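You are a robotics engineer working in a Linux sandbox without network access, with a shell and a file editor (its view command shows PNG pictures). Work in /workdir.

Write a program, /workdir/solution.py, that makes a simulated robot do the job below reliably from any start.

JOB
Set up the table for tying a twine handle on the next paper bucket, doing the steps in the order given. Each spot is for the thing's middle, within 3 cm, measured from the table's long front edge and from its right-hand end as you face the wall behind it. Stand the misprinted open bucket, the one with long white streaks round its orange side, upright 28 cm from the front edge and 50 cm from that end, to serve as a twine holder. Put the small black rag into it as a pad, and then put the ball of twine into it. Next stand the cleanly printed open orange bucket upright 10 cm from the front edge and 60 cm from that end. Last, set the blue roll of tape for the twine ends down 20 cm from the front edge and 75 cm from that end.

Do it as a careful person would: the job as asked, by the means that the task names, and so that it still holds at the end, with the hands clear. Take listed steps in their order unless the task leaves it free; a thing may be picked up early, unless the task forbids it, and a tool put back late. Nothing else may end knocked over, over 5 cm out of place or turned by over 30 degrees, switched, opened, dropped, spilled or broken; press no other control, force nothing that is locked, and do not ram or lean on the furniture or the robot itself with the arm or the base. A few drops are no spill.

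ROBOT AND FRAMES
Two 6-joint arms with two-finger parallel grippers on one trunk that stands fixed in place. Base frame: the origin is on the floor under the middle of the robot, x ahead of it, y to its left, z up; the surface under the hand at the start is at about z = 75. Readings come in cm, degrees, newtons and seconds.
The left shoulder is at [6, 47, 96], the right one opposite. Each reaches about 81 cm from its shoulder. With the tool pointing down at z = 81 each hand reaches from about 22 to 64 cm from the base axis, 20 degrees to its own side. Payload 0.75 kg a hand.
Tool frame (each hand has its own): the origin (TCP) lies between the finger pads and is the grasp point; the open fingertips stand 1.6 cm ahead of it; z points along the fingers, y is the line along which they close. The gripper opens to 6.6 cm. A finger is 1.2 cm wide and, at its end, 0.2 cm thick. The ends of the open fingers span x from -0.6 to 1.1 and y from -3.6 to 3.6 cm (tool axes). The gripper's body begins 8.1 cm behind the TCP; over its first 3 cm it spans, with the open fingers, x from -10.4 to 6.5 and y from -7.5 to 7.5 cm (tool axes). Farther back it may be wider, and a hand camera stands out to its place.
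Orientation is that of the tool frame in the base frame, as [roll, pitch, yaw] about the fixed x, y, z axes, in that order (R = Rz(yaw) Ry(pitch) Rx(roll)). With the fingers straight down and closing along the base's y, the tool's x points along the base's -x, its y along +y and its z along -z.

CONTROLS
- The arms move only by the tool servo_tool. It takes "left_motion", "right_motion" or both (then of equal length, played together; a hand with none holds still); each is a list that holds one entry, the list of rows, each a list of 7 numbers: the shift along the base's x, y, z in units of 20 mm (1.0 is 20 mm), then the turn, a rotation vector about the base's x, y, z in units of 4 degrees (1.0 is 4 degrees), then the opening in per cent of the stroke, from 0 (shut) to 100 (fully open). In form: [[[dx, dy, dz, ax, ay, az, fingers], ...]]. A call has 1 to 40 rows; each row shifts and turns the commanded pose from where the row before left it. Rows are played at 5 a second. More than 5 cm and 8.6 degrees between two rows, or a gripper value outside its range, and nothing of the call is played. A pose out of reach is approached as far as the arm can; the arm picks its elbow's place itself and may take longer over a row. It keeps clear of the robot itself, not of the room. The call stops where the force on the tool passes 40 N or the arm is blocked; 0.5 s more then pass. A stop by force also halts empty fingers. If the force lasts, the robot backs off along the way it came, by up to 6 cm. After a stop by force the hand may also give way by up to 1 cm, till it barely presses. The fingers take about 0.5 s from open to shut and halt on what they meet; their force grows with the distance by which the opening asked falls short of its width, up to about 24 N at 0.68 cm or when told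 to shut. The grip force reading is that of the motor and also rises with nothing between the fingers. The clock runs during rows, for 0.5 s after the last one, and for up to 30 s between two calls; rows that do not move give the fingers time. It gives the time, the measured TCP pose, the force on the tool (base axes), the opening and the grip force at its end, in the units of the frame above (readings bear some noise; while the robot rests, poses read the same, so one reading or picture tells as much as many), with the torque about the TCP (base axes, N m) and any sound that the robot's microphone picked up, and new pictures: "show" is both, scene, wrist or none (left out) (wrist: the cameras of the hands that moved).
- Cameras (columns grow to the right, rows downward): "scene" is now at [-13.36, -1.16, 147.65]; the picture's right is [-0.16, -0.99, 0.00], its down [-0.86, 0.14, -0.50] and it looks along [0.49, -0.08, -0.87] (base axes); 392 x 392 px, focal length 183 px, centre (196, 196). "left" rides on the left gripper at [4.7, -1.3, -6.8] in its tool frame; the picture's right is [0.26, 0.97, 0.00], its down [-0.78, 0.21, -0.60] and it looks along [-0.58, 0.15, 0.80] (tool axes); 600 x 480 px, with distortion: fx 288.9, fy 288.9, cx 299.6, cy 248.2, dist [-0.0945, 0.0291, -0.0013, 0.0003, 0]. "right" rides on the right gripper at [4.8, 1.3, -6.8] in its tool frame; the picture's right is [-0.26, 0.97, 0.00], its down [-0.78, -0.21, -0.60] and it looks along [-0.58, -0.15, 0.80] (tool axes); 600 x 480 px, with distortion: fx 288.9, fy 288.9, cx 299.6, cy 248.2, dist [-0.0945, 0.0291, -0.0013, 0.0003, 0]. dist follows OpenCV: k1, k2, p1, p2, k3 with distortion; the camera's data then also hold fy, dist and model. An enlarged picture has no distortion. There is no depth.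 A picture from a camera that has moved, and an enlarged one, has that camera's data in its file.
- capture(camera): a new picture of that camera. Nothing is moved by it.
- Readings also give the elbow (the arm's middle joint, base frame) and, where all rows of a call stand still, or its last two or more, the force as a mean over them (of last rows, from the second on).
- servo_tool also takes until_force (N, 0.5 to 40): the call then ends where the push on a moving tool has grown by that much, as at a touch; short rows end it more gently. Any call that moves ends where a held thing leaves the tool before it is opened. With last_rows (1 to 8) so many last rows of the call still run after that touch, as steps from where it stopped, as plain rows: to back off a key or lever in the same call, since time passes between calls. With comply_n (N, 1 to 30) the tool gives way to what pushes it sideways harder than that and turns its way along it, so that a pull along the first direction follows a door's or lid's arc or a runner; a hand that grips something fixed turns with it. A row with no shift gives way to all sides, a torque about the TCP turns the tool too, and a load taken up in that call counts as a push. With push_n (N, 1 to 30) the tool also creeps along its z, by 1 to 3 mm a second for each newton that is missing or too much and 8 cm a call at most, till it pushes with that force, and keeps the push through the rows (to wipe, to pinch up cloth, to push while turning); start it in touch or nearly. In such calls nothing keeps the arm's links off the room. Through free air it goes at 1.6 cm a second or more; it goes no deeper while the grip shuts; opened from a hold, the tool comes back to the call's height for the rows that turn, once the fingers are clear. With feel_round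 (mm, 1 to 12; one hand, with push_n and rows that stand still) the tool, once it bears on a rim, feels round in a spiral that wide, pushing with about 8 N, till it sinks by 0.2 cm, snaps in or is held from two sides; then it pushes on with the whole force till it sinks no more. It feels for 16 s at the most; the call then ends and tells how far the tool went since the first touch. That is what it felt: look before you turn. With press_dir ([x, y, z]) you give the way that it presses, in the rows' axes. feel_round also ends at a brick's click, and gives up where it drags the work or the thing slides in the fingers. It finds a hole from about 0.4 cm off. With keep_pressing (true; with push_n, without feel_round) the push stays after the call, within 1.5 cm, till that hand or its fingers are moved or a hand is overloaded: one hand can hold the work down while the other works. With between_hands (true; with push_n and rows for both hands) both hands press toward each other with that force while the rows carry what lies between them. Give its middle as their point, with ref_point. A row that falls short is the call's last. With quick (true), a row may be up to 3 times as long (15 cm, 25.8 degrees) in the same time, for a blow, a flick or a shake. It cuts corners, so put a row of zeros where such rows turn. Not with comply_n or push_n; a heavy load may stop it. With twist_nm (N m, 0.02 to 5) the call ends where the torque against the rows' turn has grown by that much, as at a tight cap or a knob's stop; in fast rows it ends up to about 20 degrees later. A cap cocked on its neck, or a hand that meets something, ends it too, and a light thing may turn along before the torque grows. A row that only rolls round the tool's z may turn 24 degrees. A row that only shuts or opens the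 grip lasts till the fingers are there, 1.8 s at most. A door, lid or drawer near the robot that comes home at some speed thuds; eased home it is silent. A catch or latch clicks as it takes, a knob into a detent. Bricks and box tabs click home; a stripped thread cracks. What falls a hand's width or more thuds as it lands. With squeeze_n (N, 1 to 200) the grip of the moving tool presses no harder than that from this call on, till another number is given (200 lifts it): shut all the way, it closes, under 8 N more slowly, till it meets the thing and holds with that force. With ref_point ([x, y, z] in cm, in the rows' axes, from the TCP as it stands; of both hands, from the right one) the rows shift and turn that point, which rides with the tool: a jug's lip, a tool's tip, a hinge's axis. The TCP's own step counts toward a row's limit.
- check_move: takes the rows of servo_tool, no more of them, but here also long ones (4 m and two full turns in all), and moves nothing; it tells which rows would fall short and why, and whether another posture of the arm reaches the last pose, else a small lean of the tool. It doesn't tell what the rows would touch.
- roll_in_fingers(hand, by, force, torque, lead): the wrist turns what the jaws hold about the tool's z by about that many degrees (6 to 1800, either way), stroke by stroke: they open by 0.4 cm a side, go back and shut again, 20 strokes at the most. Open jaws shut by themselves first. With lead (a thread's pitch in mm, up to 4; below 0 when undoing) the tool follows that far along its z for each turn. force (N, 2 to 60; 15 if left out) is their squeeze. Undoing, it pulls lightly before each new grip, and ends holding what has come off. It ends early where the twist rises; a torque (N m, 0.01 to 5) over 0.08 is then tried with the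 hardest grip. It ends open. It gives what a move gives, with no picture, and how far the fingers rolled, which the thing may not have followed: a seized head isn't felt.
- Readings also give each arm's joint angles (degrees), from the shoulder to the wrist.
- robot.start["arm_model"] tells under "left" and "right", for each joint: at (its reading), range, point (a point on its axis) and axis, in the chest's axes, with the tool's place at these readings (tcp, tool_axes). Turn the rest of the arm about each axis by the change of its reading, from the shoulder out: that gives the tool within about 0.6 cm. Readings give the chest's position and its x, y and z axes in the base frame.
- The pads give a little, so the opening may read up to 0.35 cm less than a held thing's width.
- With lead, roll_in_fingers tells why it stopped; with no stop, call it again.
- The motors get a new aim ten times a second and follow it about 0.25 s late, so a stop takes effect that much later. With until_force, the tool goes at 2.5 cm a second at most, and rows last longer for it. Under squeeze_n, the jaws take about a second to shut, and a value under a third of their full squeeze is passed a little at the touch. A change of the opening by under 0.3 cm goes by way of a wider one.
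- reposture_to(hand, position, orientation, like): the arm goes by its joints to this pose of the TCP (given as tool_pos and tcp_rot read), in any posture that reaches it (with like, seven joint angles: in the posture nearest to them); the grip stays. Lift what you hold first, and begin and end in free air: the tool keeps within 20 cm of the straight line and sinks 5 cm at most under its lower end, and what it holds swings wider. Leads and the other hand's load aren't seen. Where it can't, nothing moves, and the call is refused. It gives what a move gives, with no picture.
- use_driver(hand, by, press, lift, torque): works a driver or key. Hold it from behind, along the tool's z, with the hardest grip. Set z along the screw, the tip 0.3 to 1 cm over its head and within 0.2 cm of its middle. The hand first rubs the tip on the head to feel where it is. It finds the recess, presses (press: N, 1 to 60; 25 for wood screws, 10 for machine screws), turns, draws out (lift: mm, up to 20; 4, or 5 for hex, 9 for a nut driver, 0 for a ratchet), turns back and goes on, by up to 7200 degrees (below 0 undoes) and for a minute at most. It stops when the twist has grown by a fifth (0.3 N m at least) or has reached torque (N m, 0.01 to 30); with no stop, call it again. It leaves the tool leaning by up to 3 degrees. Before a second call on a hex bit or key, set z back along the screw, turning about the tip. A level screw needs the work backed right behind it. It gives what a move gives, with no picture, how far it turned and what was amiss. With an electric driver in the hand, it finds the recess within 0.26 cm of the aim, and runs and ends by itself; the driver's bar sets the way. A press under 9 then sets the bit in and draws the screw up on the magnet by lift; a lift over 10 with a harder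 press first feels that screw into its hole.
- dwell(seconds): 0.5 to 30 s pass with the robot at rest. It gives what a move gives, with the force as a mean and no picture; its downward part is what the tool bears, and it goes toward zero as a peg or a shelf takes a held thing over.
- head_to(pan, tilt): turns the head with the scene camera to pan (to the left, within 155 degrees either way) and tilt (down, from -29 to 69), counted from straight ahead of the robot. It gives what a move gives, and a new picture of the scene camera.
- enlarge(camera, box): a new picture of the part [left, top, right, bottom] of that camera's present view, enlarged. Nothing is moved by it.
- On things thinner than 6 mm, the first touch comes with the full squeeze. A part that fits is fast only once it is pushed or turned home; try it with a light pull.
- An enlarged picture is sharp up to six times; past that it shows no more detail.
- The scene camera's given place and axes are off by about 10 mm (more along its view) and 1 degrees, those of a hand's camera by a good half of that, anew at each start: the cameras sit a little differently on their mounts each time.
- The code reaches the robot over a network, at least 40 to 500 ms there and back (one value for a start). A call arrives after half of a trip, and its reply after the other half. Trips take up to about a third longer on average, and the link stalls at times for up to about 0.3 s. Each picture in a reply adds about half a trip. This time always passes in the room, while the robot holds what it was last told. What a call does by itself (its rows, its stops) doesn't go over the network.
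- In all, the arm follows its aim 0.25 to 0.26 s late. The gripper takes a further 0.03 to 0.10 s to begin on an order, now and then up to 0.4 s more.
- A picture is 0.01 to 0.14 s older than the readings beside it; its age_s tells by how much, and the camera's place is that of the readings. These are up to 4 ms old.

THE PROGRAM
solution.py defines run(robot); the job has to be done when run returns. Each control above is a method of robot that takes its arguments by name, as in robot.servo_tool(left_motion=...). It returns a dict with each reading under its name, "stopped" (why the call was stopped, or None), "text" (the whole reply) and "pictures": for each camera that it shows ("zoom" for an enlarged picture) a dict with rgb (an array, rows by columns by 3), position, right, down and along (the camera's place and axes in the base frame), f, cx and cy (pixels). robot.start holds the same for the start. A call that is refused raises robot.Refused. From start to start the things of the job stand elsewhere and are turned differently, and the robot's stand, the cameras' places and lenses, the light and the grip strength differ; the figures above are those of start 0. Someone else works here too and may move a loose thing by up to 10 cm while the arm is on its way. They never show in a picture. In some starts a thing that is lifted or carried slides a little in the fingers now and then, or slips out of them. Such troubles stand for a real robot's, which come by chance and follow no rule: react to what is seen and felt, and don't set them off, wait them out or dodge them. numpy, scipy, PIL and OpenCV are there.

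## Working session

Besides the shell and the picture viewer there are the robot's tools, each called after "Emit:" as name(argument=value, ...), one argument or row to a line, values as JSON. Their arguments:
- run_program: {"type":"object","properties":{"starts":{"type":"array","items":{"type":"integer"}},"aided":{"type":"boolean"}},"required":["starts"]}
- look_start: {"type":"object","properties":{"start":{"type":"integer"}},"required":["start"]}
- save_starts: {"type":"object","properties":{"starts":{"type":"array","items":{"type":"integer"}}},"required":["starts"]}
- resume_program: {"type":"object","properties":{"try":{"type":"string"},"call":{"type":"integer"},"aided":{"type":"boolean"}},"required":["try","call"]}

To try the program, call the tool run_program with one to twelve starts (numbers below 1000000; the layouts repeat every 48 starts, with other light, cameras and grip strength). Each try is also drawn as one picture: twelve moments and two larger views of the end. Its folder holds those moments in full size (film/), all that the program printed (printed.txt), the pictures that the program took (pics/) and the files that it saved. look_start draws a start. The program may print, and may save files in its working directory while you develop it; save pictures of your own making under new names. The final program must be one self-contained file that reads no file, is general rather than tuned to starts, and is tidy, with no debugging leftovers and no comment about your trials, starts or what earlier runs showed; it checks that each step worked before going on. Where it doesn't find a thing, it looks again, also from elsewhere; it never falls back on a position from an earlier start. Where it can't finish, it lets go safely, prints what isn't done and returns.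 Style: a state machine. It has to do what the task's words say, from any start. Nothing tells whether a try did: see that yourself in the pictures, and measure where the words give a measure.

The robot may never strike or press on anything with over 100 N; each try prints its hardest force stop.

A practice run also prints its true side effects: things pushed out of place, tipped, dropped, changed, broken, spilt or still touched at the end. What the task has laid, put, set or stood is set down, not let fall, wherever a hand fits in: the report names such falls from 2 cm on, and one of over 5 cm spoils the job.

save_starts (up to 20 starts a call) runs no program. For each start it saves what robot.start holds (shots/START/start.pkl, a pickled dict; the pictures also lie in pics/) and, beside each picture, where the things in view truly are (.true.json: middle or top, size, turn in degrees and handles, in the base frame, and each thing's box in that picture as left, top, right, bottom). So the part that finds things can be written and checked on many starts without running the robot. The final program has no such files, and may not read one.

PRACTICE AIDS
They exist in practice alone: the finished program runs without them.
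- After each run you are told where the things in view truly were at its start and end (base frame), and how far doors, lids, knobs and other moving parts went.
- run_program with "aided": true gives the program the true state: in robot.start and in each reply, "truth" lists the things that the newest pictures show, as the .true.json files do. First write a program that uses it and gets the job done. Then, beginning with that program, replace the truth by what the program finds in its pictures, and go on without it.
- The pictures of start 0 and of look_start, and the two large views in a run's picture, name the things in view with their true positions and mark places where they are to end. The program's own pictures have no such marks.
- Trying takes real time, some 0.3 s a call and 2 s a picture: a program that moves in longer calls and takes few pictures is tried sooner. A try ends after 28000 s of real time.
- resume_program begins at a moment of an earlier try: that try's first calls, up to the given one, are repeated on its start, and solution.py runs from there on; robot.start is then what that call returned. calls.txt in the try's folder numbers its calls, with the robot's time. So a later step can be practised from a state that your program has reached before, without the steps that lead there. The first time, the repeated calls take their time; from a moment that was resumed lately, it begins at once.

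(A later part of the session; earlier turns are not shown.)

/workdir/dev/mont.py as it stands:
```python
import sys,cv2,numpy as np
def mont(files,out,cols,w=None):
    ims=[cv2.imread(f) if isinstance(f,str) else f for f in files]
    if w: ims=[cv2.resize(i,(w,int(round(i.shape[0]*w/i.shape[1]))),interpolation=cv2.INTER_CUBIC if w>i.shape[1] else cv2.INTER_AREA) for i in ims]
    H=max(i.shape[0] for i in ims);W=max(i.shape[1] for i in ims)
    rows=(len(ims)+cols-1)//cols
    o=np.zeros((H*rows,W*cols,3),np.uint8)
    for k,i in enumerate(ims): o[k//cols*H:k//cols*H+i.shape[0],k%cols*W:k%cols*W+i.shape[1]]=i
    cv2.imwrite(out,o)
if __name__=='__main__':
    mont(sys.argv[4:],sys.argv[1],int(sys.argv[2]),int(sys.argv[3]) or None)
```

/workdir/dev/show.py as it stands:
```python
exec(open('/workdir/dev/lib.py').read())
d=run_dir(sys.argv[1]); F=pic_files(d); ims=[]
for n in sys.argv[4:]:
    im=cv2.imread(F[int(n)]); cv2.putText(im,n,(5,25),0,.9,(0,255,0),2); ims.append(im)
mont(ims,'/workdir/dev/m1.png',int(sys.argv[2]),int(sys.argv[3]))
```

Emit:
run_program(
  starts=[65,66,67,68,70,71,72,73],
  aided=true,
)

```text
start 65: the program ran to its end; ended at 348 s after 185 calls; force stops 0; side effects: none; picture: runs/026_start65/film.png
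truly, at the start (base frame, cm): misprinted bucket middle [29.0, -2.0, 82.2], turned -90.0 degrees; work table middle [56.4, 66.4, 37.5], turned -90.0 degrees; rag middle [60.3, -28.0, 76.3], its own corners [[58.6, -23.6, 76.4], [61.0, -33.3, 76.4], [60.5, -32.6, 75.3], [58.1, -23.0, 75.3]], 33% lying open; ball of twine middle [49.5, 12.2, 78.6], turned -5.0 degrees; blank bucket middle [31.5, 18.2, 82.2], turned -20.0 degrees; masking tape middle [53.1, 27.2, 76.2], turned -25.0 degrees; twine length middle [35.1, -16.6, 75.1]; twine length middle [38.3, -19.2, 75.8]; twine length middle [38.3, -21.6, 76.8]; twine length middle [38.9, -19.4, 75.8]; twine length middle [42.0, -17.2, 76.1]; twine length middle [33.2, -24.3, 76.7]; twine length middle [34.3, -25.1, 77.3]; twine length middle [33.4, -24.5, 76.6]; twine length middle [42.4, -17.3, 76.0]; twine length middle [33.4, -24.6, 76.5]
truly, at the end (base frame, cm): misprinted bucket middle [47.9, -3.4, 82.2], turned -107.0 degrees; work table middle [56.4, 66.4, 37.5], turned -90.0 degrees; rag middle [48.5, -3.3, 76.9], its own corners [[43.7, -4.7, 77.4], [53.5, -2.7, 77.1], [53.6, -0.8, 76.1], [45.1, -6.0, 76.1]], 38% lying open; ball of twine middle [49.1, 0.1, 80.5], turned 23.0 degrees; blank bucket middle [30.3, 7.1, 82.2], turned -20.0 degrees; masking tape middle [40.9, 21.2, 76.2], turned 30.0 degrees; finished bucket middle [37.0, 52.9, 96.1], turned 60.0 degrees; finished bucket middle [37.0, 52.9, 95.2], turned 50.0 degrees; finished bucket middle [37.0, 52.9, 94.3], turned 70.0 degrees; finished bucket middle [37.0, 52.9, 93.5], turned 40.0 degrees; finished bucket middle [37.0, 52.9, 92.6], turned 80.0 degrees; finished bucket middle [37.0, 52.9, 91.7], turned 60.0 degrees; finished bucket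 middle [37.0, 52.9, 90.8], turned 30.0 degrees; finished bucket middle [37.0, 52.9, 90.0], turned 70.0 degrees; finished bucket middle [37.0, 52.9, 89.1], turned 50.0 degrees; finished bucket middle [37.0, 52.9, 88.2], turned 90.0 degrees
The misprinted bucket stands 0.8 cm from its spot.
The rag is in the holder.
The ball of twine is in the holder.
The clean bucket stands 0.3 cm from its spot.
Setback: the left arm stopped: stopped in row 9 (left hand): the held thing left the tool; the commanded pose is now the measured one.
The tape stands 0.8 cm from its spot.
The table is set up.

start 66: the program ran to its end; ended at 291 s after 158 calls; force stops 0; side effects: none; picture: runs/026_start66/film.png
truly, at the start (base frame, cm): misprinted bucket middle [29.0, -2.0, 82.2], turned -90.0 degrees; work table middle [56.4, 66.4, 37.5], turned -90.0 degrees; rag middle [60.3, -28.0, 76.3], its own corners [[58.6, -23.7, 76.4], [61.0, -33.3, 76.4], [60.5, -32.7, 75.3], [58.1, -23.0, 75.3]], 33% lying open; ball of twine middle [52.2, 14.7, 78.6], turned -37.0 degrees; blank bucket middle [31.6, 18.2, 82.2], turned -20.0 degrees; masking tape middle [54.7, 30.0, 76.2], turned 142.0 degrees; twine length middle [35.1, -16.6, 75.1]; twine length middle [38.3, -19.2, 75.8]; twine length middle [38.3, -21.6, 76.8]; twine length middle [42.0, -17.2, 76.1]; twine length middle [38.9, -19.4, 75.8]; twine length middle [42.4, -17.4, 76.0]; twine length middle [33.2, -24.3, 76.7]; twine length middle [34.3, -25.1, 77.3]; twine length middle [33.3, -24.5, 76.6]; twine length middle [33.4, -24.6, 76.5]
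truly, at the end (base frame, cm): misprinted bucket middle [48.0, -3.3, 82.2], turned -109.0 degrees; work table middle [56.4, 66.4, 37.5], turned -90.0 degrees; rag middle [48.7, -2.9, 76.8], its own corners [[44.0, -5.1, 77.3], [53.9, -2.9, 76.7], [53.1, 0.1, 76.1], [44.4, -5.3, 76.1]], 39% lying open; ball of twine middle [49.9, -0.1, 80.7], turned 0.0 degrees; blank bucket middle [30.2, 7.4, 82.2], turned -20.0 degrees; masking tape middle [40.1, 22.1, 76.2], turned -133.0 degrees; finished bucket middle [37.0, 52.9, 96.1], turned 60.0 degrees; finished bucket middle [37.0, 52.9, 95.2], turned 50.0 degrees; finished bucket middle [37.0, 52.9, 94.3], turned 70.0 degrees; finished bucket middle [37.0, 52.9, 93.5], turned 40.0 degrees; finished bucket middle [37.0, 52.9, 92.6], turned 80.0 degrees; finished bucket middle [37.0, 52.9, 91.7], turned 60.0 degrees; finished bucket middle [37.0, 52.9, 90.8], turned 30.0 degrees; finished bucket middle [37.0, 52.9, 90.0], turned 70.0 degrees; finished bucket middle [37.0, 52.9, 89.1], turned 50.0 degrees; finished bucket middle [37.0, 52.9, 88.2], turned 90.0 degrees
The misprinted bucket stands 0.8 cm from its spot.
The rag is in the holder.
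The ball of twine is in the holder.
The clean bucket stands 0.5 cm from its spot.
The tape stands 0.3 cm from its spot.
The table is set up.

start 67: the program ran to its end; ended at 319 s after 164 calls; force stops 0; side effects: none; picture: runs/026_start67/film.png
truly, at the start (base frame, cm): misprinted bucket middle [34.0, -7.0, 82.2], turned -90.0 degrees; work table middle [61.4, 61.4, 37.5], turned -90.0 degrees; rag middle [65.3, -33.0, 76.3], its own corners [[63.6, -28.7, 76.4], [66.0, -38.3, 76.4], [65.5, -37.7, 75.3], [63.1, -28.0, 75.3]], 33% lying open; ball of twine middle [54.9, 9.6, 78.6], turned 46.0 degrees; blank bucket middle [35.5, 15.0, 82.2], turned 111.0 degrees; masking tape middle [56.7, 23.9, 76.2], turned -106.0 degrees; twine length middle [40.1, -21.6, 75.1]; twine length middle [33.7, -28.0, 75.1]; twine length middle [38.2, -29.3, 76.7]; twine length middle [38.3, -29.5, 76.6]; twine length middle [39.3, -30.1, 77.3]; twine length middle [43.3, -24.2, 75.8]; twine length middle [38.4, -29.6, 76.5]; twine length middle [38.3, -29.6, 76.4]; twine length middle [43.3, -26.6, 76.8]; twine length middle [43.9, -24.4, 75.8]
truly, at the end (base frame, cm): misprinted bucket middle [52.4, -8.1, 82.2], turned -121.0 degrees; work table middle [61.4, 61.4, 37.5], turned -90.0 degrees; rag middle [52.3, -10.5, 77.5], its own corners [[55.0, -12.6, 78.9], [50.0, -5.4, 77.0], [48.6, -10.8, 76.3], [55.5, -11.2, 76.1]], 36% lying open; ball of twine middle [55.4, -6.0, 79.9], turned 110.0 degrees; blank bucket middle [34.4, 2.0, 82.2], turned 110.0 degrees; masking tape middle [44.4, 17.1, 76.2], turned -166.0 degrees; finished bucket middle [42.0, 47.9, 96.1], turned 60.0 degrees; finished bucket middle [42.0, 47.9, 95.2], turned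 50.0 degrees; finished bucket middle [42.0, 47.9, 94.3], turned 70.0 degrees; finished bucket middle [42.0, 47.9, 93.5], turned 40.0 degrees; finished bucket middle [42.0, 47.9, 92.6], turned 80.0 degrees; finished bucket middle [42.0, 47.9, 91.7], turned 60.0 degrees; finished bucket middle [42.0, 47.9, 90.8], turned 30.0 degrees; finished bucket middle [42.0, 47.9, 90.0], turned 70.0 degrees; finished bucket middle [42.0, 47.9, 89.1], turned 50.0 degrees; finished bucket middle [42.0, 47.9, 88.2], turned 90.0 degrees
The misprinted bucket stands 0.5 cm from its spot.
The rag is in the holder.
The ball of twine is in the holder.
The clean bucket stands 0.4 cm from its spot.
The tape stands 0.2 cm from its spot.
The table is set up.

start 68: the program ran to its end; ended at 335 s after 161 calls; force stops 0; side effects: none; picture: runs/026_start68/film.png
truly, at the start (base frame, cm): misprinted bucket middle [30.9, -2.6, 82.2], turned 173.0 degrees; work table middle [56.4, 66.4, 37.5], turned -90.0 degrees; rag middle [60.3, -28.0, 76.3], its own corners [[58.6, -23.7, 76.4], [61.0, -33.3, 76.4], [60.5, -32.7, 75.3], [58.1, -23.0, 75.3]], 33% lying open; ball of twine middle [50.8, 13.6, 78.6], turned -98.0 degrees; blank bucket middle [29.2, 18.4, 82.2], turned -8.0 degrees; masking tape middle [52.2, 31.3, 76.2], turned 164.0 degrees; twine length middle [35.1, -16.6, 75.1]; twine length middle [33.2, -24.3, 76.7]; twine length middle [34.3, -25.1, 77.3]; twine length middle [38.3, -21.6, 76.8]; twine length middle [33.3, -24.5, 76.6]; twine length middle [38.3, -19.2, 75.8]; twine length middle [33.4, -24.6, 76.5]; twine length middle [28.7, -23.0, 75.1]; twine length middle [33.3, -24.6, 76.4]; twine length middle [38.9, -19.4, 75.8]
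truly, at the end (base frame, cm): misprinted bucket middle [48.3, -3.4, 82.2], turned 154.0 degrees; work table middle [56.4, 66.4, 37.5], turned -90.0 degrees; rag middle [49.0, -2.4, 76.9], its own corners [[44.7, -5.1, 77.2], [53.6, -1.0, 76.7], [53.6, -0.1, 76.1], [44.7, -5.1, 76.1]], 37% lying open; ball of twine middle [51.8, -2.0, 81.0], turned -68.0 degrees; blank bucket middle [29.7, 7.4, 82.2], turned -12.0 degrees; masking tape middle [39.8, 22.1, 76.2], turned -146.0 degrees; finished bucket middle [37.0, 52.9, 96.1], turned 60.0 degrees; finished bucket middle [37.0, 52.9, 95.2], turned 50.0 degrees; finished bucket middle [37.0, 52.9, 94.3], turned 70.0 degrees; finished bucket middle [37.0, 52.9, 93.5], turned 40.0 degrees; finished bucket middle [37.0, 52.9, 92.6], turned 80.0 degrees; finished bucket middle [37.0, 52.9, 91.7], turned 60.0 degrees; finished bucket middle [37.0, 52.9, 90.8], turned 30.0 degrees; finished bucket middle [37.0, 52.9, 90.0], turned 70.0 degrees; finished bucket middle [37.0, 52.9, 89.1], turned 50.0 degrees; finished bucket middle [37.0, 52.9, 88.2], turned 90.0 degrees
The misprinted bucket stands 0.3 cm from its spot.
The rag is in the holder.
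The ball of twine is in the holder.
The clean bucket stands 0.7 cm from its spot.
The tape stands 0.4 cm from its spot.
The table is set up.

start 70: the program ran to its end; ended at 298 s after 160 calls; force stops 0; side effects: none; picture: runs/026_start70/film.png
truly, at the start (base frame, cm): misprinted bucket middle [29.0, -2.0, 82.2], turned -90.0 degrees; work table middle [56.4, 66.4, 37.5], turned -90.0 degrees; rag middle [60.3, -28.0, 76.3], its own corners [[58.6, -23.7, 76.4], [61.0, -33.3, 76.4], [60.5, -32.7, 75.3], [58.1, -23.0, 75.3]], 33% lying open; ball of twine middle [53.0, 14.0, 78.6], turned -69.0 degrees; blank bucket middle [28.9, 19.9, 82.2], turned 163.0 degrees; masking tape middle [56.8, 29.8, 76.2], turned -153.0 degrees; twine length middle [35.1, -16.6, 75.1]; twine length middle [38.3, -19.2, 75.8]; twine length middle [38.3, -21.6, 76.8]; twine length middle [33.2, -24.3, 76.7]; twine length middle [34.3, -25.1, 77.3]; twine length middle [38.9, -19.4, 75.8]; twine length middle [33.3, -24.5, 76.6]; twine length middle [42.0, -17.2, 76.1]; twine length middle [33.4, -24.6, 76.5]; twine length middle [33.3, -24.6, 76.4]
truly, at the end (base frame, cm): misprinted bucket middle [47.9, -3.5, 82.2], turned -108.0 degrees; work table middle [56.4, 66.4, 37.5], turned -90.0 degrees; rag middle [49.0, -3.1, 76.9], its own corners [[44.3, -4.7, 77.5], [53.9, -2.1, 77.1], [54.0, -1.1, 76.1], [45.3, -6.1, 76.1]], 37% lying open; ball of twine middle [50.2, -0.5, 80.9], turned -40.0 degrees; blank bucket middle [30.3, 7.0, 82.2], turned 164.0 degrees; masking tape middle [40.5, 21.8, 76.2], turned 147.0 degrees; finished bucket middle [37.0, 52.9, 96.1], turned 60.0 degrees; finished bucket middle [37.0, 52.9, 95.2], turned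 50.0 degrees; finished bucket middle [37.0, 52.9, 94.3], turned 70.0 degrees; finished bucket middle [37.0, 52.9, 93.5], turned 40.0 degrees; finished bucket middle [37.0, 52.9, 92.6], turned 80.0 degrees; finished bucket middle [37.0, 52.9, 91.7], turned 60.0 degrees; finished bucket middle [37.0, 52.9, 90.8], turned 30.0 degrees; finished bucket middle [37.0, 52.9, 90.0], turned 70.0 degrees; finished bucket middle [37.0, 52.9, 89.1], turned 50.0 degrees; finished bucket middle [37.0, 52.9, 88.2], turned 90.0 degrees
The misprinted bucket stands 0.7 cm from its spot.
The rag is in the holder.
The ball of twine is in the holder.
The clean bucket stands 0.5 cm from its spot.
The tape stands 0.3 cm from its spot.
The table is set up.

start 71: the program ran to its end; ended at 298 s after 141 calls; force stops 0; side effects: rag is still touched; picture: runs/026_start71/film.png
truly, at the start (base frame, cm): misprinted bucket middle [33.6, 3.0, 82.2], turned 7.0 degrees; work table middle [56.4, 71.4, 37.5], turned -90.0 degrees; rag middle [60.3, -23.0, 76.3], its own corners [[58.6, -18.7, 76.4], [61.0, -28.3, 76.4], [60.5, -27.7, 75.3], [58.1, -18.0, 75.3]], 33% lying open; ball of twine middle [49.8, 18.3, 78.6], turned -157.0 degrees; blank bucket middle [29.1, 23.4, 82.2], turned 89.0 degrees; masking tape middle [45.9, 31.1, 76.2], turned 103.0 degrees; twine length middle [34.3, -20.1, 77.3]; twine length middle [35.1, -11.6, 75.1]; twine length middle [33.2, -19.3, 76.7]; twine length middle [38.3, -16.6, 76.8]; twine length middle [33.3, -19.5, 76.6]; twine length middle [33.4, -19.6, 76.5]; twine length middle [33.3, -19.6, 76.4]; twine length middle [38.3, -14.2, 75.8]; twine length middle [37.6, -18.6, 76.8]; twine length middle [37.4, -18.9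, 76.7]
truly, at the end (base frame, cm): misprinted bucket middle [48.2, 2.0, 82.2], turned 7.0 degrees; work table middle [56.4, 71.4, 37.5], turned -90.0 degrees; rag middle [31.0, -41.3, 101.6], its own corners [[29.3, -41.7, 95.3], [36.7, -43.3, 101.6], [37.5, -42.7, 100.3], [29.5, -40.3, 94.8]], 21% lying open; ball of twine middle [49.8, 18.3, 78.6], turned -157.0 degrees; blank bucket middle [29.1, 23.4, 82.2], turned 89.0 degrees; masking tape middle [45.9, 31.1, 76.2], turned 103.0 degrees; finished bucket middle [37.0, 57.9, 96.1], turned 60.0 degrees; finished bucket middle [37.0, 57.9, 95.2], turned 50.0 degrees; finished bucket middle [37.0, 57.9, 94.3], turned 70.0 degrees; finished bucket middle [37.0, 57.9, 93.5], turned 40.0 degrees; finished bucket middle [37.0, 57.9, 92.6], turned 80.0 degrees; finished bucket middle [37.0, 57.9, 91.7], turned 60.0 degrees; twine length middle [37.6, -35.1, 77.1]; finished bucket middle [37.0, 57.9, 90.8], turned 30.0 degrees; twine length middle [39.7, -37.0, 77.1]; twine length middle [39.0, -37.6, 76.5]
The misprinted bucket stands 0.1 cm from its spot.
The rag is nowhere to be seen.
The rag is nowhere to be seen.
Not done: the rag is not in its place.
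Not done: the ball of twine is not in its place.
Not done: the clean bucket is not in its place.
Not done: the tape is not in its place.

start 72: the program ran to its end; ended at 293 s after 176 calls; force stops 0; side effects: none; picture: runs/026_start72/film.png
truly, at the start (base frame, cm): misprinted bucket middle [30.9, 2.6, 82.2], turned -176.0 degrees; work table middle [56.4, 71.4, 37.5], turned -90.0 degrees; rag middle [60.3, -23.0, 76.3], its own corners [[58.6, -18.7, 76.4], [61.0, -28.3, 76.4], [60.5, -27.7, 75.3], [58.1, -18.0, 75.3]], 33% lying open; ball of twine middle [49.6, 17.2, 78.6], turned -105.0 degrees; blank bucket middle [33.0, 22.9, 82.2], turned 4.0 degrees; masking tape middle [52.7, 30.2, 76.2], turned -173.0 degrees; twine length middle [35.1, -11.6, 75.1]; twine length middle [38.3, -16.6, 76.8]; twine length middle [38.3, -14.2, 75.8]; twine length middle [34.3, -20.1, 77.3]; twine length middle [33.2, -19.3, 76.7]; twine length middle [38.9, -14.4, 75.8]; twine length middle [33.3, -19.5, 76.6]; twine length middle [42.0, -12.2, 76.1]; twine length middle [33.4, -19.6, 76.5]; twine length middle [37.6, -18.6, 76.8]
truly, at the end (base frame, cm): misprinted bucket middle [48.2, 2.9, 82.2], turned -176.0 degrees; work table middle [56.4, 71.4, 37.5], turned -90.0 degrees; rag middle [49.6, 4.7, 77.3], its own corners [[46.5, 0.6, 77.0], [53.6, 6.6, 78.8], [52.5, 8.3, 77.3], [48.7, 0.8, 76.0]], 35% lying open; ball of twine middle [50.8, 0.3, 80.4], turned -45.0 degrees; blank bucket middle [31.0, 12.3, 82.2], turned 1.0 degrees; masking tape middle [40.2, 27.0, 76.2], turned 180.0 degrees; finished bucket middle [37.0, 57.9, 96.1], turned 60.0 degrees; finished bucket middle [37.0, 57.9, 95.2], turned 50.0 degrees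; finished bucket middle [37.0, 57.9, 94.3], turned 70.0 degrees; finished bucket middle [37.0, 57.9, 93.5], turned 40.0 degrees; finished bucket middle [37.0, 57.9, 92.6], turned 80.0 degrees; finished bucket middle [37.0, 57.9, 91.7], turned 60.0 degrees; finished bucket middle [37.0, 57.9, 90.8], turned 30.0 degrees; twine length middle [37.6, -35.1, 77.1]; twine length middle [39.7, -37.0, 77.1]; finished bucket middle [37.0, 57.9, 90.0], turned 70.0 degrees
The misprinted bucket stands 1.1 cm from its spot.
The rag is in the holder.
Setback: the left arm stopped: stopped in row 3 (left hand): the held thing left the tool; the commanded pose is now the measured one.
The ball of twine is in the holder.
Setback: the hand did not get down to the clean bucket.
Setback: the hand did not get down to the clean bucket.
The clean bucket stands 0.9 cm from its spot.
The tape stands 0.0 cm from its spot.
The table is set up.

start 73: the program ran to its end; ended at 259 s after 138 calls; force stops 0; side effects: none; picture: runs/026_start73/film.png
truly, at the start (base frame, cm): misprinted bucket middle [34.0, 3.0, 82.2], turned -90.0 degrees; work table middle [61.4, 71.4, 37.5], turned -90.0 degrees; rag middle [65.3, -23.0, 76.3], its own corners [[63.6, -18.7, 76.4], [66.0, -28.3, 76.4], [65.5, -27.7, 75.3], [63.1, -18.0, 75.3]], 33% lying open; ball of twine middle [57.0, 19.0, 78.6], turned -90.0 degrees; blank bucket middle [34.8, 23.2, 82.2], turned 8.0 degrees; masking tape middle [60.7, 32.3, 76.2], turned -72.0 degrees; finished bucket middle [42.0, 57.9, 96.1], turned 60.0 degrees; finished bucket middle [42.0, 57.9, 95.2], turned 50.0 degrees; finished bucket middle [42.0, 57.9, 94.3], turned 70.0 degrees; finished bucket middle [42.0, 57.9, 93.5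], turned 40.0 degrees; finished bucket middle [42.0, 57.9, 92.6], turned 80.0 degrees; twine length middle [40.1, -11.6, 75.1]; finished bucket middle [42.0, 57.9, 91.7], turned 60.0 degrees; finished bucket middle [42.0, 57.9, 90.8], turned 30.0 degrees; twine length middle [33.7, -18.0, 75.1]; twine length middle [38.2, -19.3, 76.7]
truly, at the end (base frame, cm): misprinted bucket middle [52.6, 1.4, 82.2], turned -90.0 degrees; work table middle [61.4, 71.4, 37.5], turned -90.0 degrees; rag middle [52.4, 2.1, 76.9], its own corners [[58.6, 4.5, 76.1], [55.1, 2.2, 76.1], [49.1, -3.4, 76.1], [57.0, 0.9, 76.1]], 52% lying open; ball of twine middle [53.7, -0.2, 80.2], turned -91.0 degrees; blank bucket middle [35.0, 12.3, 82.2], turned 8.0 degrees; masking tape middle [44.9, 27.2, 76.2], turned -74.0 degrees; finished bucket middle [42.0, 57.9, 96.1], turned 60.0 degrees; finished bucket middle [42.0, 57.9, 95.2], turned 50.0 degrees; finished bucket middle [42.0, 57.9, 94.3], turned 70.0 degrees; finished bucket middle [42.0, 57.9, 93.5], turned 40.0 degrees; finished bucket middle [42.0, 57.9, 92.6], turned 80.0 degrees; finished bucket middle [42.0, 57.9, 91.7], turned 60.0 degrees; finished bucket middle [42.0, 57.9, 90.8], turned 30.0 degrees; twine length middle [42.6, -35.1, 77.1]; finished bucket middle [42.0, 57.9, 90.0], turned 70.0 degrees; twine length middle [44.7, -37.0, 77.1]
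The misprinted bucket stands 0.3 cm from its spot.
The rag is in the holder.
The ball of twine is in the holder.
The clean bucket stands 0.5 cm from its spot.
The tape stands 0.4 cm from its spot.
The table is set up.
```

```bash
cd /workdir; d=runs/026_start71; sed -n '/STATE reach rag/,$p' $d/dev.txt | cut -c1-230 | head -70
```

```text
31 STATE reach rag {'at': 31, 'centre': [60.3, -23.0, 76.3], 'corners': [[63.9, -27.2, 75.7], [61.4, -17.8, 76.5], [56.2, -18.6, 75.9], [58.8, -28.8, 75.9]]}
31    plan rag right 801 None 0.6s
32   r p[ 59.45 -34.22  89.53] ln34 yw-81 lag[-0.36 -0.14  0.24] F[-21.6, 0.6, -0.4] w6.6 t51.3   
33   look r innov[-0.1   0.3   0.04] [-0.02  0.22  0.6 ]
33    find rag: True [ 59.54 -23.13] [-0.39  0.92  0.  ] err[-0.76 -0.13] at33 z76.3 tiltNone
34   r p[ 59.89 -29.81  82.14] ln34 yw-80 lag[-0.6  -0.37  0.21] F[-19.2, -3.2, 4.1] w6.6 t53.7   
35   look r innov[0.04 0.02 0.05] [-0.02  0.19 -0.02]
35    find rag: True [ 59.54 -23.13] [-0.39  0.92  0.  ] err[-0.76 -0.13] at35 z76.3 tiltNone
35 STATE take rag {'at': 35, 'centre': [60.3, -23.0, 76.3], 'corners': [[63.9, -27.2, 75.7], [61.4, -17.8, 76.5], [56.2, -18.6, 75.9], [58.8, -28.8, 75.9]]}
36   r p[ 59.83 -28.76  80.23] ln34 yw-81 lag[-0.32 -0.36  0.52] F[2.7, -0.5, 4.7] w6.6 t55.6   
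37   r p[ 59.75 -27.67  78.45] ln34 yw-80 lag[-0.59 -0.45  0.25] F[-20.2, -2.4, 5.5] w6.6 t57.0   
38    MOVED rag [60.3, -23.0, 76.3] 37 [60.3, -22.7, 76.2]
38   r p[ 59.89 -26.78  77.52] ln34 yw-80 lag[-0.58 -0.45  0.26] F[-18.5, -4.3, 6.7] w6.6 t58.2   
39    MOVED rag [60.3, -22.7, 76.2] 38 [60.6, -22.4, 76.2]
39   r p[ 60.6  -26.    77.13] ln34 yw-80 lag[-0.43 -0.44  0.38] F[-21.9, -4.3, 5.8] w6.6 t59.5   
40    MOVED rag [60.6, -22.4, 76.2] 39 [59.9, -22.5, 76.6]
40   r p[ 60.73 -25.86  77.32] ln34 yw-80 lag[-0.3  -0.3   0.58] F[-3.3, -2.4, 5.2] w1.06 t61.5 HELD[ 2.48 -0.42  2.48] z76.6 tlNone  
41   r p[ 59.73 -26.28  78.53] ln33 yw-81 lag[-1.   -0.42 -2.32] F[11.6, 1.5, -9.6] w1.03 t63.5 HELD[ 2.18 -0.17  2.75] z77.4 tlNone  
41 STATE carry rag {'at': 41, 'centre': [59.2, -23.0, 77.4], 'corners': [[61.3, -26.2, 76.1], [59.7, -17.6, 77.3], [54.8, -20.1, 76.5], [59.9, -28.4, 78.5]]}
42   r p[ 59.85 -26.3  100.55] ln33 yw-83 lag[ 0.13 -0.02 -2.48] F[1.5, 0.8, -7.7] w1.03 t68.1 HELD[ 1.85 -0.2   2.9 ] z99.1 tlNone  
43   r p[ 59.67 -26.37 104.27] ln33 yw-83 lag[ 0.04 -0.07 -1.17] F[-12.7, -1.5, -8.9] w1.03 t69.5 HELD[ 1.76 -0.27  2.98] z102.7 tlNone  
44   r p[ 48.99   2.05 100.89] ln34 yw-1 lag[-0.01 -0.2   0.3 ] F[-9.4, -11.2, -1.7] w0.99 t76.2 HELD[ 2.28 -1.52  2.79] z97.1 tlNone  
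45   look r innov[-0.04 -0.07 -0.11] [-0.32 -0.11  0.18]
45    find misprinted bucket: True [47.7  2.6]  err[-0.4  0.7] at45 z82.2 tilt0
45 STATE put rag {'at': 45, 'centre': [48.0, 2.1, 97.1], 'corners': [[51.7, 1.1, 100.5], [51.1, 3.3, 99.6], [44.4, 3.7, 93.7], [45.9, -0.7, 93.5]]}
46   r p[48.76  1.89 98.68] ln33 yw-1 lag[-0.18 -0.12 -0.13] F[1.8, 2.3, 4.1] w0.99 t77.7 HELD[ 2.28 -1.39  2.76] z95.0 tlNone  
47   r p[48.72  1.83 96.6 ] ln31 yw-1 lag[-0.21 -0.25  0.05] F[-15.7, -17.1, -2.7] w0.99 t79.3 HELD[ 2.27 -1.37  2.82] z92.9 tlNone  
48   r p[48.75  1.75 93.43] ln29 yw-1 lag[-0.17 -0.4   0.06] F[-17.1, -19.1, -3.2] w0.99 t81.3 HELD[ 2.2  -1.36  2.8 ] z89.8 tlNone  
49   r p[48.66  1.75 90.35] ln27 yw-1 lag[-0.26 -0.47 -0.  ] F[-17.1, -18.3, -1.8] w0.99 t83.4 HELD[ 2.24 -1.29  2.87] z86.7 tlNone  
50   r p[48.61  1.77 87.91] ln25 yw-1 lag[-0.3  -0.5  -0.02] F[-15.5, -19.0, -0.2] w0.99 t85.0 HELD[ 2.21 -1.31  2.85] z84.3 tlNone  
51   r p[48.67  1.88 86.  ] ln24 yw-1 lag[-0.23 -0.44  0.06] F[-17.4, -19.0, -0.1] w0.99 t86.6 HELD[ 2.22 -1.35  2.85] z82.4 tlNone  
52   r p[48.73  2.02 84.79] ln23 yw-1 lag[-0.17 -0.34  0.43] F[-17.0, -21.1, 2.8] w0.99 t87.9 HELD[ 2.25 -1.35  2.85] z81.2 tlNone  
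53   r p[48.59  1.82 85.06] ln22 yw-1 lag[-0.31 -0.53 -0.74] F[-13.4, -15.4, -2.6] w0.99 t89.1 HELD[ 2.27 -1.31  2.85] z81.5 tlNone  
53    before release {'at': 53, 'centre': [47.1, 1.5, 81.5], 'corners': [[51.2, 1.0, 84.5], [50.5, 3.0, 83.4], [43.0, 2.5, 78.4], [44.8, -1.9, 78.5]]}
54   r p[48.6   1.84 85.09] ln22 yw-0 lag[-0.3  -0.51 -0.71] F[-6.7, -6.8, -0.4] w3.59 t90.5   
55    MOVED rag [48.9, 1.8, 79.0] 54 [49.4, 0.6, 86.2]
55   r p[48.32  1.54 93.3 ] ln25 yw-0 lag[-0.26 -0.29 -3.14] F[1.8, 1.6, -8.6] w3.59 t92.9   
55 STATE check rag {'at': 55, 'centre': [49.4, 0.6, 86.2], 'corners': [[55.4, -1.2, 86.6], [54.9, 0.2, 84.2], [44.6, 2.7, 84.5], [43.7, -1.5, 85.8]]}
56    MOVED rag [49.4, 0.6, 86.2] 55 [30.7, -39.7, 101.7]
56   r p[ 30.18 -37.98 108.38] ln1 yw0 lag[0.19 0.01 0.38] F[12.7, 5.1, 5.4] w3.59 t98.3   
57   l p[44.71  6.6  97.17] ln19 yw45 lag[ 0.02  0.32 -0.14] F[-17.5, 15.5, -5.3] w4.6 t102.0   
58   look l innov[-0.04 -0.05 -0.01] [-0.14 -0.11 -0.04]
58    find misprinted bucket: True [47.8  2.5]  err[-0.4  0.5] at58 z82.2 tilt0
58     floor_patch (0.0, '')
58 STATE choose rag {'at': 58, 'centre': [30.7, -39.7, 101.6], 'corners': [[37.2, -39.6, 100.3], [24.8, -38.6, 101.2], [24.6, -41.1, 101.5], [36.8, -40.4, 101.7]]}
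59   l p[ 26.28  35.71 112.25] ln0 yw0 lag[ 0.28 -0.29  0.25] F[9.0, -7.4, 6.9] w4.6 t106.0   
60    find misprinted bucket: True [48.   2.5]  err[-0.2  0.5] at60 z82.2 tilt0
60    find clean bucket: True [28.8 23.9]  err[-0.3  0.5] at60 z82.2 tilt0
60    find rag: False None [-0.39  0.92  0.  ] 
60    find ball of twine: True [49.3 18.8]  err[-0.5  0.5] at60 z78.6 tilt0
60    find tape: True [45.5 31.6]  err[-0.4  0.5] at60 z76.2 tilt0
60 STATE search rag {'at': 60, 'centre': [30.6, -39.7, 101.6], 'corners': [[37.1, -39.7, 100.3], [24.7, -38.6, 101.2], [24.5, -41.1, 101.5], [36.7, -40.5, 101.7]]}
61   l p[46.59  9.09 96.71] ln28 yw75 lag[-0.17  0.29 -0.12] F[-13.5, 9.4, -1.6] w4.6 t111.7   
62   look l innov[ 0.02  0.06 -0.  ] [-0.16 -0.14  0.02]
62    find misprinted bucket: True [47.9  2.6]  err[-0.3  0.6] at62 z82.2 tilt0
62     floor_patch (0.0, '')
63   l p[ 46.7   19.95 103.5 ] ln18 yw75 lag[ 0.33 -0.34 -1.4 ] F[17.7, -10.5, 4.2] w4.6 t114.9   
64   look l innov[-0.01 -0.04 -0.01] [ 0.05 -0.09 -0.03]
64    find rag: False None [-0.39  0.92  0.  ] 
65   l p[ 26.22  35.85 112.19] ln0 yw0 lag[ 0.22 -0.15  0.19] F[6.9, -2.9, 1.8] w4.6 t119.6   
66    MOVED rag [30.5, -39.8, 101.7] 65 [44.0, -13.6, 97.5]
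66   r p[ 44.74 -12.77 104.46] ln19 yw-45 lag[-0.19 -0.33  0.2 ] F[-15.1, -11.9, -6.4] w3.59 t122.6   
67   look r innov[0.04 0.04 0.  ] [ 0.09 -0.05  0.11]
67    find rag: True [ 37.35 -11.44] [-0.75  0.66  0.  ] err[-6.85  2.06] at67 z97.5 tiltNone
67 STATE reach rag {'at': 67, 'centre': [44.2, -13.5, 97.5], 'corners': [[49.5, -17.2, 95.5], [40.4, -8.8, 97.7], [38.8, -11.2, 97.4], [48.8, -17.6, 96.9]]}
67    plan rag left 117 None 1.3s
68    MOVED rag [44.2, -13.5, 97.5] 67 [31.1, -39.4, 101.6]
68   r p[ 30.29 -37.79 108.25] ln1 yw-0 lag[0.3  0.2  0.25] F[11.6, 6.0, 4.0] w3.59 t127.4   
69    MOVED rag [31.1, -39.4, 101.6] 68 [31.0, -39.7, 101.5]
69   l p[29.58 -2.55 89.62] ln33 yw-43 lag[-0.22  0.6  -0.12] F[-5.8, 13.7, 1.5] w6.6 t131.7   
```

View /workdir/runs/026_start71/film.png

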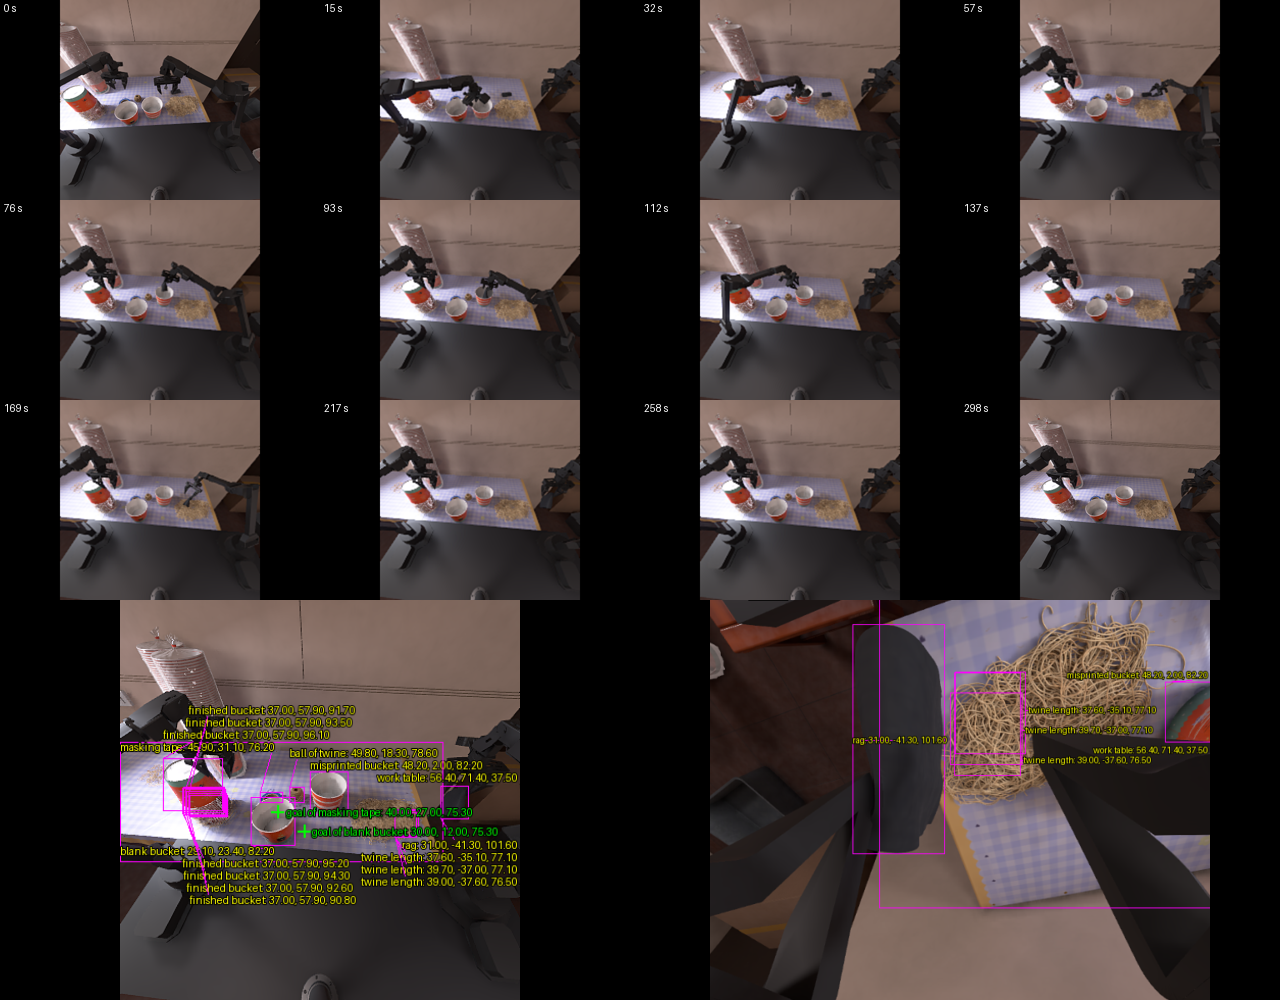

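```bash
cd /workdir && grep -n "look r" runs/026_start71/dev.txt | cut -c1-40 | head -20; python3 dev/show.py 026_start71 2 600 33 35 45 67; ls runs/026_start71/film
```

```text
2:0   look r innov[-0.   -0.01  0.03] [-
63:33   look r innov[-0.1   0.3   0.04] 
66:35   look r innov[0.04 0.02 0.05] [-0
82:45   look r innov[-0.04 -0.07 -0.11] 
122:67   look r innov[0.04 0.04 0.  ] [ 
138:74   look r innov[ 0.06 -0.05  0.05]
160:83   look r innov[ 0.03  0.01 -0.  ]
166:85   look r innov[ 0.05 -0.01 -0.02]
169:86   look r innov[ 0.01 -0.01 -0.  ]
173:88   look r innov[-0.07  0.03  0.01]
194:97   look r innov[ 0.01 -0.01 -0.02]
208:105   look r innov[ 0.02  0.03 -0.05
218:111   look r innov[0.06 0.01 0.03] [
244:123   look r innov[-0.   -0.02 -0.  
258:131   look r innov[-0.04 -0.02 -0.03
268:137   look r innov[-0.01  0.03  0.  
00_0s.png
01_15s.png
02_32s.png
03_57s.png
04_76s.png
05_93s.png
06_112s.png
07_137s.png
08_169s.png
09_217s.png
10_258s.png
11_298s.png
```

View /workdir/dev/m1.png

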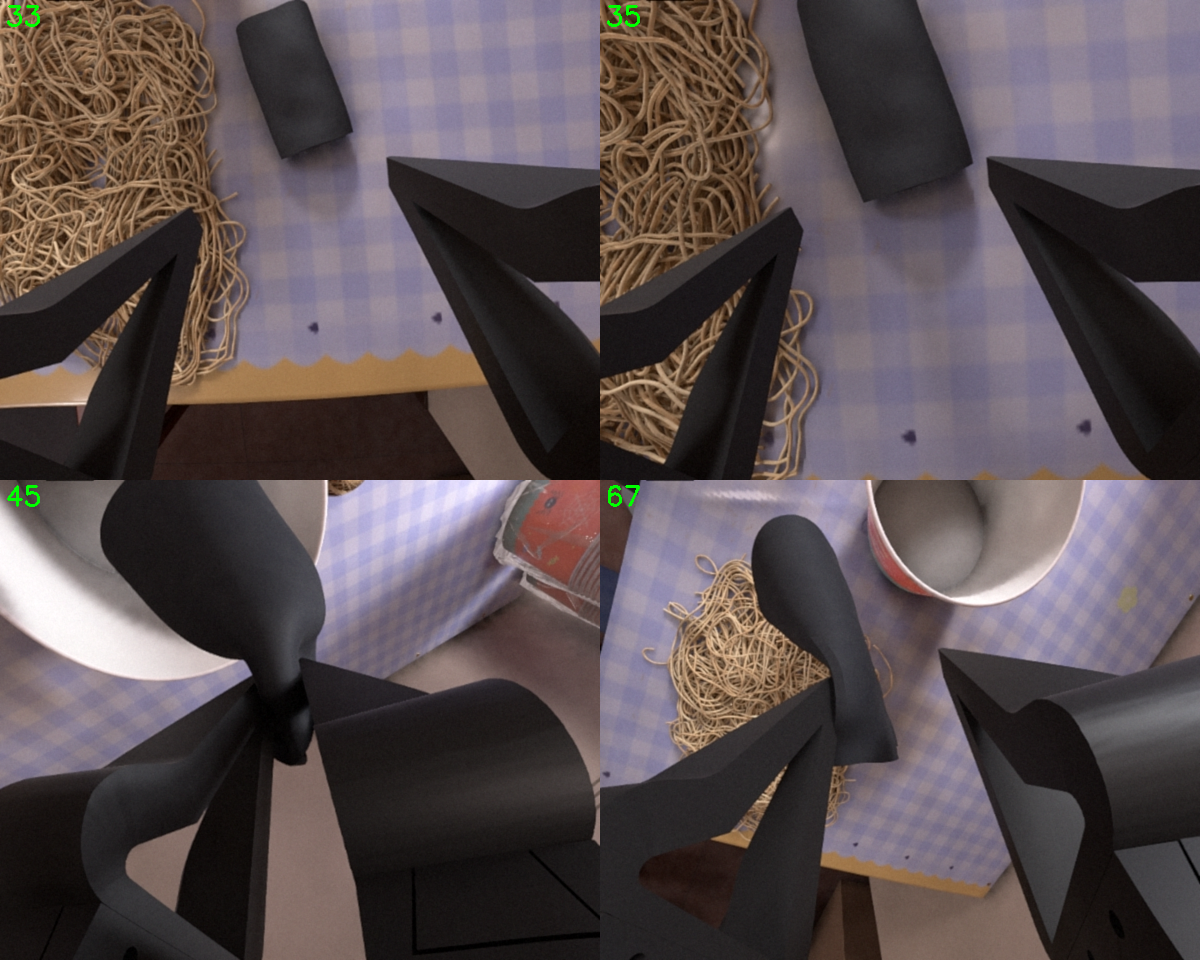

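```bash
cd /workdir && sed -n 50,58p runs/026_start71/calls.txt | cut -c1-200; cat > dev/xr1.py <<'E'
import numpy as np
from scipy.spatial.transform import Rotation
np.set_printoptions(precision=1, suppress=True)
def run(robot):
    def rep(tag, r):
        p = np.array(r['right_tool_pos']); R = Rotation.from_euler('xyz', r['right_tcp_rot'], degrees=True).as_matrix()
        t = {t['name']: t for t in r.get('truth') or []}
        g = t.get('rag'); b = t.get('misprinted bucket')
        print(tag, p, 'w', r['right_gripper_width'], 'rag', g and g['centre'], g and (np.array(g['centre']) - p) @ R, 'b', b and b['centre'], r.get('stopped'))
    def go(tag, rows, **k):
        r = robot.servo_tool(right_motion=[rows], **k); rep(tag, r); return r
    rep('start', robot.start)
    robot.capture(camera='right')
    for o in (100, 0, 100, 30, 100):
        go(f'open{o}', [[0,0,0,0,0,0,o]] * 2)
    robot.capture(camera='right')
    go('roll', ([[0,0,0,0,0,6,100]] + [[0,0,0,0,0,-6,100]]) * 3, quick=True)
    go('shake', ([[0,0,2.5,0,0,0,100]] + [[0,0,-2.5,0,0,0,100]]) * 3, quick=True)
    robot.capture(camera='right')
    robot.enlarge(camera='right', box=[150, 100, 400, 350])
E
cp dev/xr1.py solution.py
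```

```text
50 85.0 s servo_tool
51 86.6 s servo_tool
52 87.9 s servo_tool
53 89.1 s servo_tool
54 90.5 s servo_tool
55 92.9 s servo_tool
56 98.3 s servo_tool
57 102.0 s servo_tool
58 102.1 s capture
```

Emit:
resume_program(
  try="026_start71",
  call=55,
  aided=true,
)

```text
start 71: the program ran to its end; ended at 104 s after 11 calls; force stops 0; side effects: rag is still touched; picture: runs/027_start71/film.png
truly, at the start (base frame, cm): misprinted bucket middle [33.6, 3.0, 82.2], turned 7.0 degrees; work table middle [56.4, 71.4, 37.5], turned -90.0 degrees; rag middle [60.3, -23.0, 76.3], its own corners [[58.6, -18.7, 76.4], [61.0, -28.3, 76.4], [60.5, -27.7, 75.3], [58.1, -18.0, 75.3]], 33% lying open; ball of twine middle [49.8, 18.3, 78.6], turned -157.0 degrees; blank bucket middle [29.1, 23.4, 82.2], turned 89.0 degrees; masking tape middle [45.9, 31.1, 76.2], turned 103.0 degrees; twine length middle [34.3, -20.1, 77.3]; twine length middle [35.1, -11.6, 75.1]; twine length middle [33.2, -19.3, 76.7]; twine length middle [38.3, -16.6, 76.8]; twine length middle [33.3, -19.5, 76.6]; twine length middle [33.4, -19.6, 76.5]; twine length middle [33.3, -19.6, 76.4]; twine length middle [38.3, -14.2, 75.8]; twine length middle [37.6, -18.6, 76.8]; twine length middle [37.4, -18.9, 76.7]
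truly, at the end (base frame, cm): misprinted bucket middle [48.2, 2.0, 82.2], turned 7.0 degrees; work table middle [56.4, 71.4, 37.5], turned -90.0 degrees; rag middle [49.7, -0.7, 86.7], its own corners [[48.8, -0.2, 80.3], [55.2, -1.7, 87.7], [55.5, -0.4, 85.9], [47.6, 0.8, 80.2]], 23% lying open; ball of twine middle [49.8, 18.3, 78.6], turned -157.0 degrees; blank bucket middle [29.1, 23.4, 82.2], turned 89.0 degrees; masking tape middle [45.9, 31.1, 76.2], turned 103.0 degrees; twine length middle [43.7, -15.2, 75.8]; twine length middle [46.8, -16.5, 76.3]; twine length middle [43.7, -15.5, 75.9]; twine length middle [45.4, -17.3, 76.6]; twine length middle [38.9, -14.4, 75.8]; twine length middle [38.3, -14.2, 75.8]; twine length middle [48.6, -18.8, 76.5]; twine length middle [45.1, -19.6, 77.1]; twine length middle [44.6, -19.8, 77.1]; twine length middle [43.5, -21.3, 76.7]
start [48.6  1.4 93.8] w 3.59 rag [49.4, 0.6, 86.2] [ 1.3 -3.5  6.6] b [48.2, 2.0, 82.2] None
open100 [48.7  1.5 94.2] w 6.6 rag [49.4, -0.6, 86.2] [ 1.4 -5.   6.5] b [48.2, 2.0, 82.2] None
open0 [48.7  1.5 94.3] w 0.37 rag [49.6, 2.2, 87.3] [ 1.2 -2.   6.7] b [48.2, 2.0, 82.2] None
open100 [48.7  1.4 94.2] w 6.58 rag [49.5, -0.4, 86.2] [ 1.3 -4.8  6.6] b [48.2, 2.0, 82.2] None
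open30 [48.7  1.4 94.5] w 1.93 rag [49.6, 1.2, 87.2] [ 1.2 -3.   6.6] b [48.2, 2.0, 82.2] None
open100 [48.7  1.4 94.5] w 6.58 rag [49.6, -0.3, 86.4] [ 1.3 -4.7  6.7] b [48.2, 2.0, 82.2] None
roll [48.7  1.5 94.8] w 6.58 rag [49.5, -0.7, 86.8] [ 1.3 -5.1  6.4] b [48.2, 2.0, 82.2] None
shake [48.8  1.4 94.9] w 6.58 rag [49.6, -0.8, 86.9] [ 1.3 -5.1  6.4] b [48.2, 2.0, 82.2] None
```

```bash
cd /workdir && ls runs/027_start71/pics; python3 - <<'E'
import sys,glob,cv2,numpy as np
sys.path.insert(0,'dev')
from mont import mont
fs=sorted(f for f in glob.glob('runs/027_start71/pics/*.png') if '000_' not in f)
ims=[np.clip((cv2.imread(f)/255.)**0.55*255,0,255).astype(np.uint8) for f in fs]
mont(ims,'dev/m1.png',2,600)
E
```

```text
072_right.json
072_right.png
079_right.json
079_right.png
083_right.json
083_right.png
084_zoom.json
084_zoom.png
```

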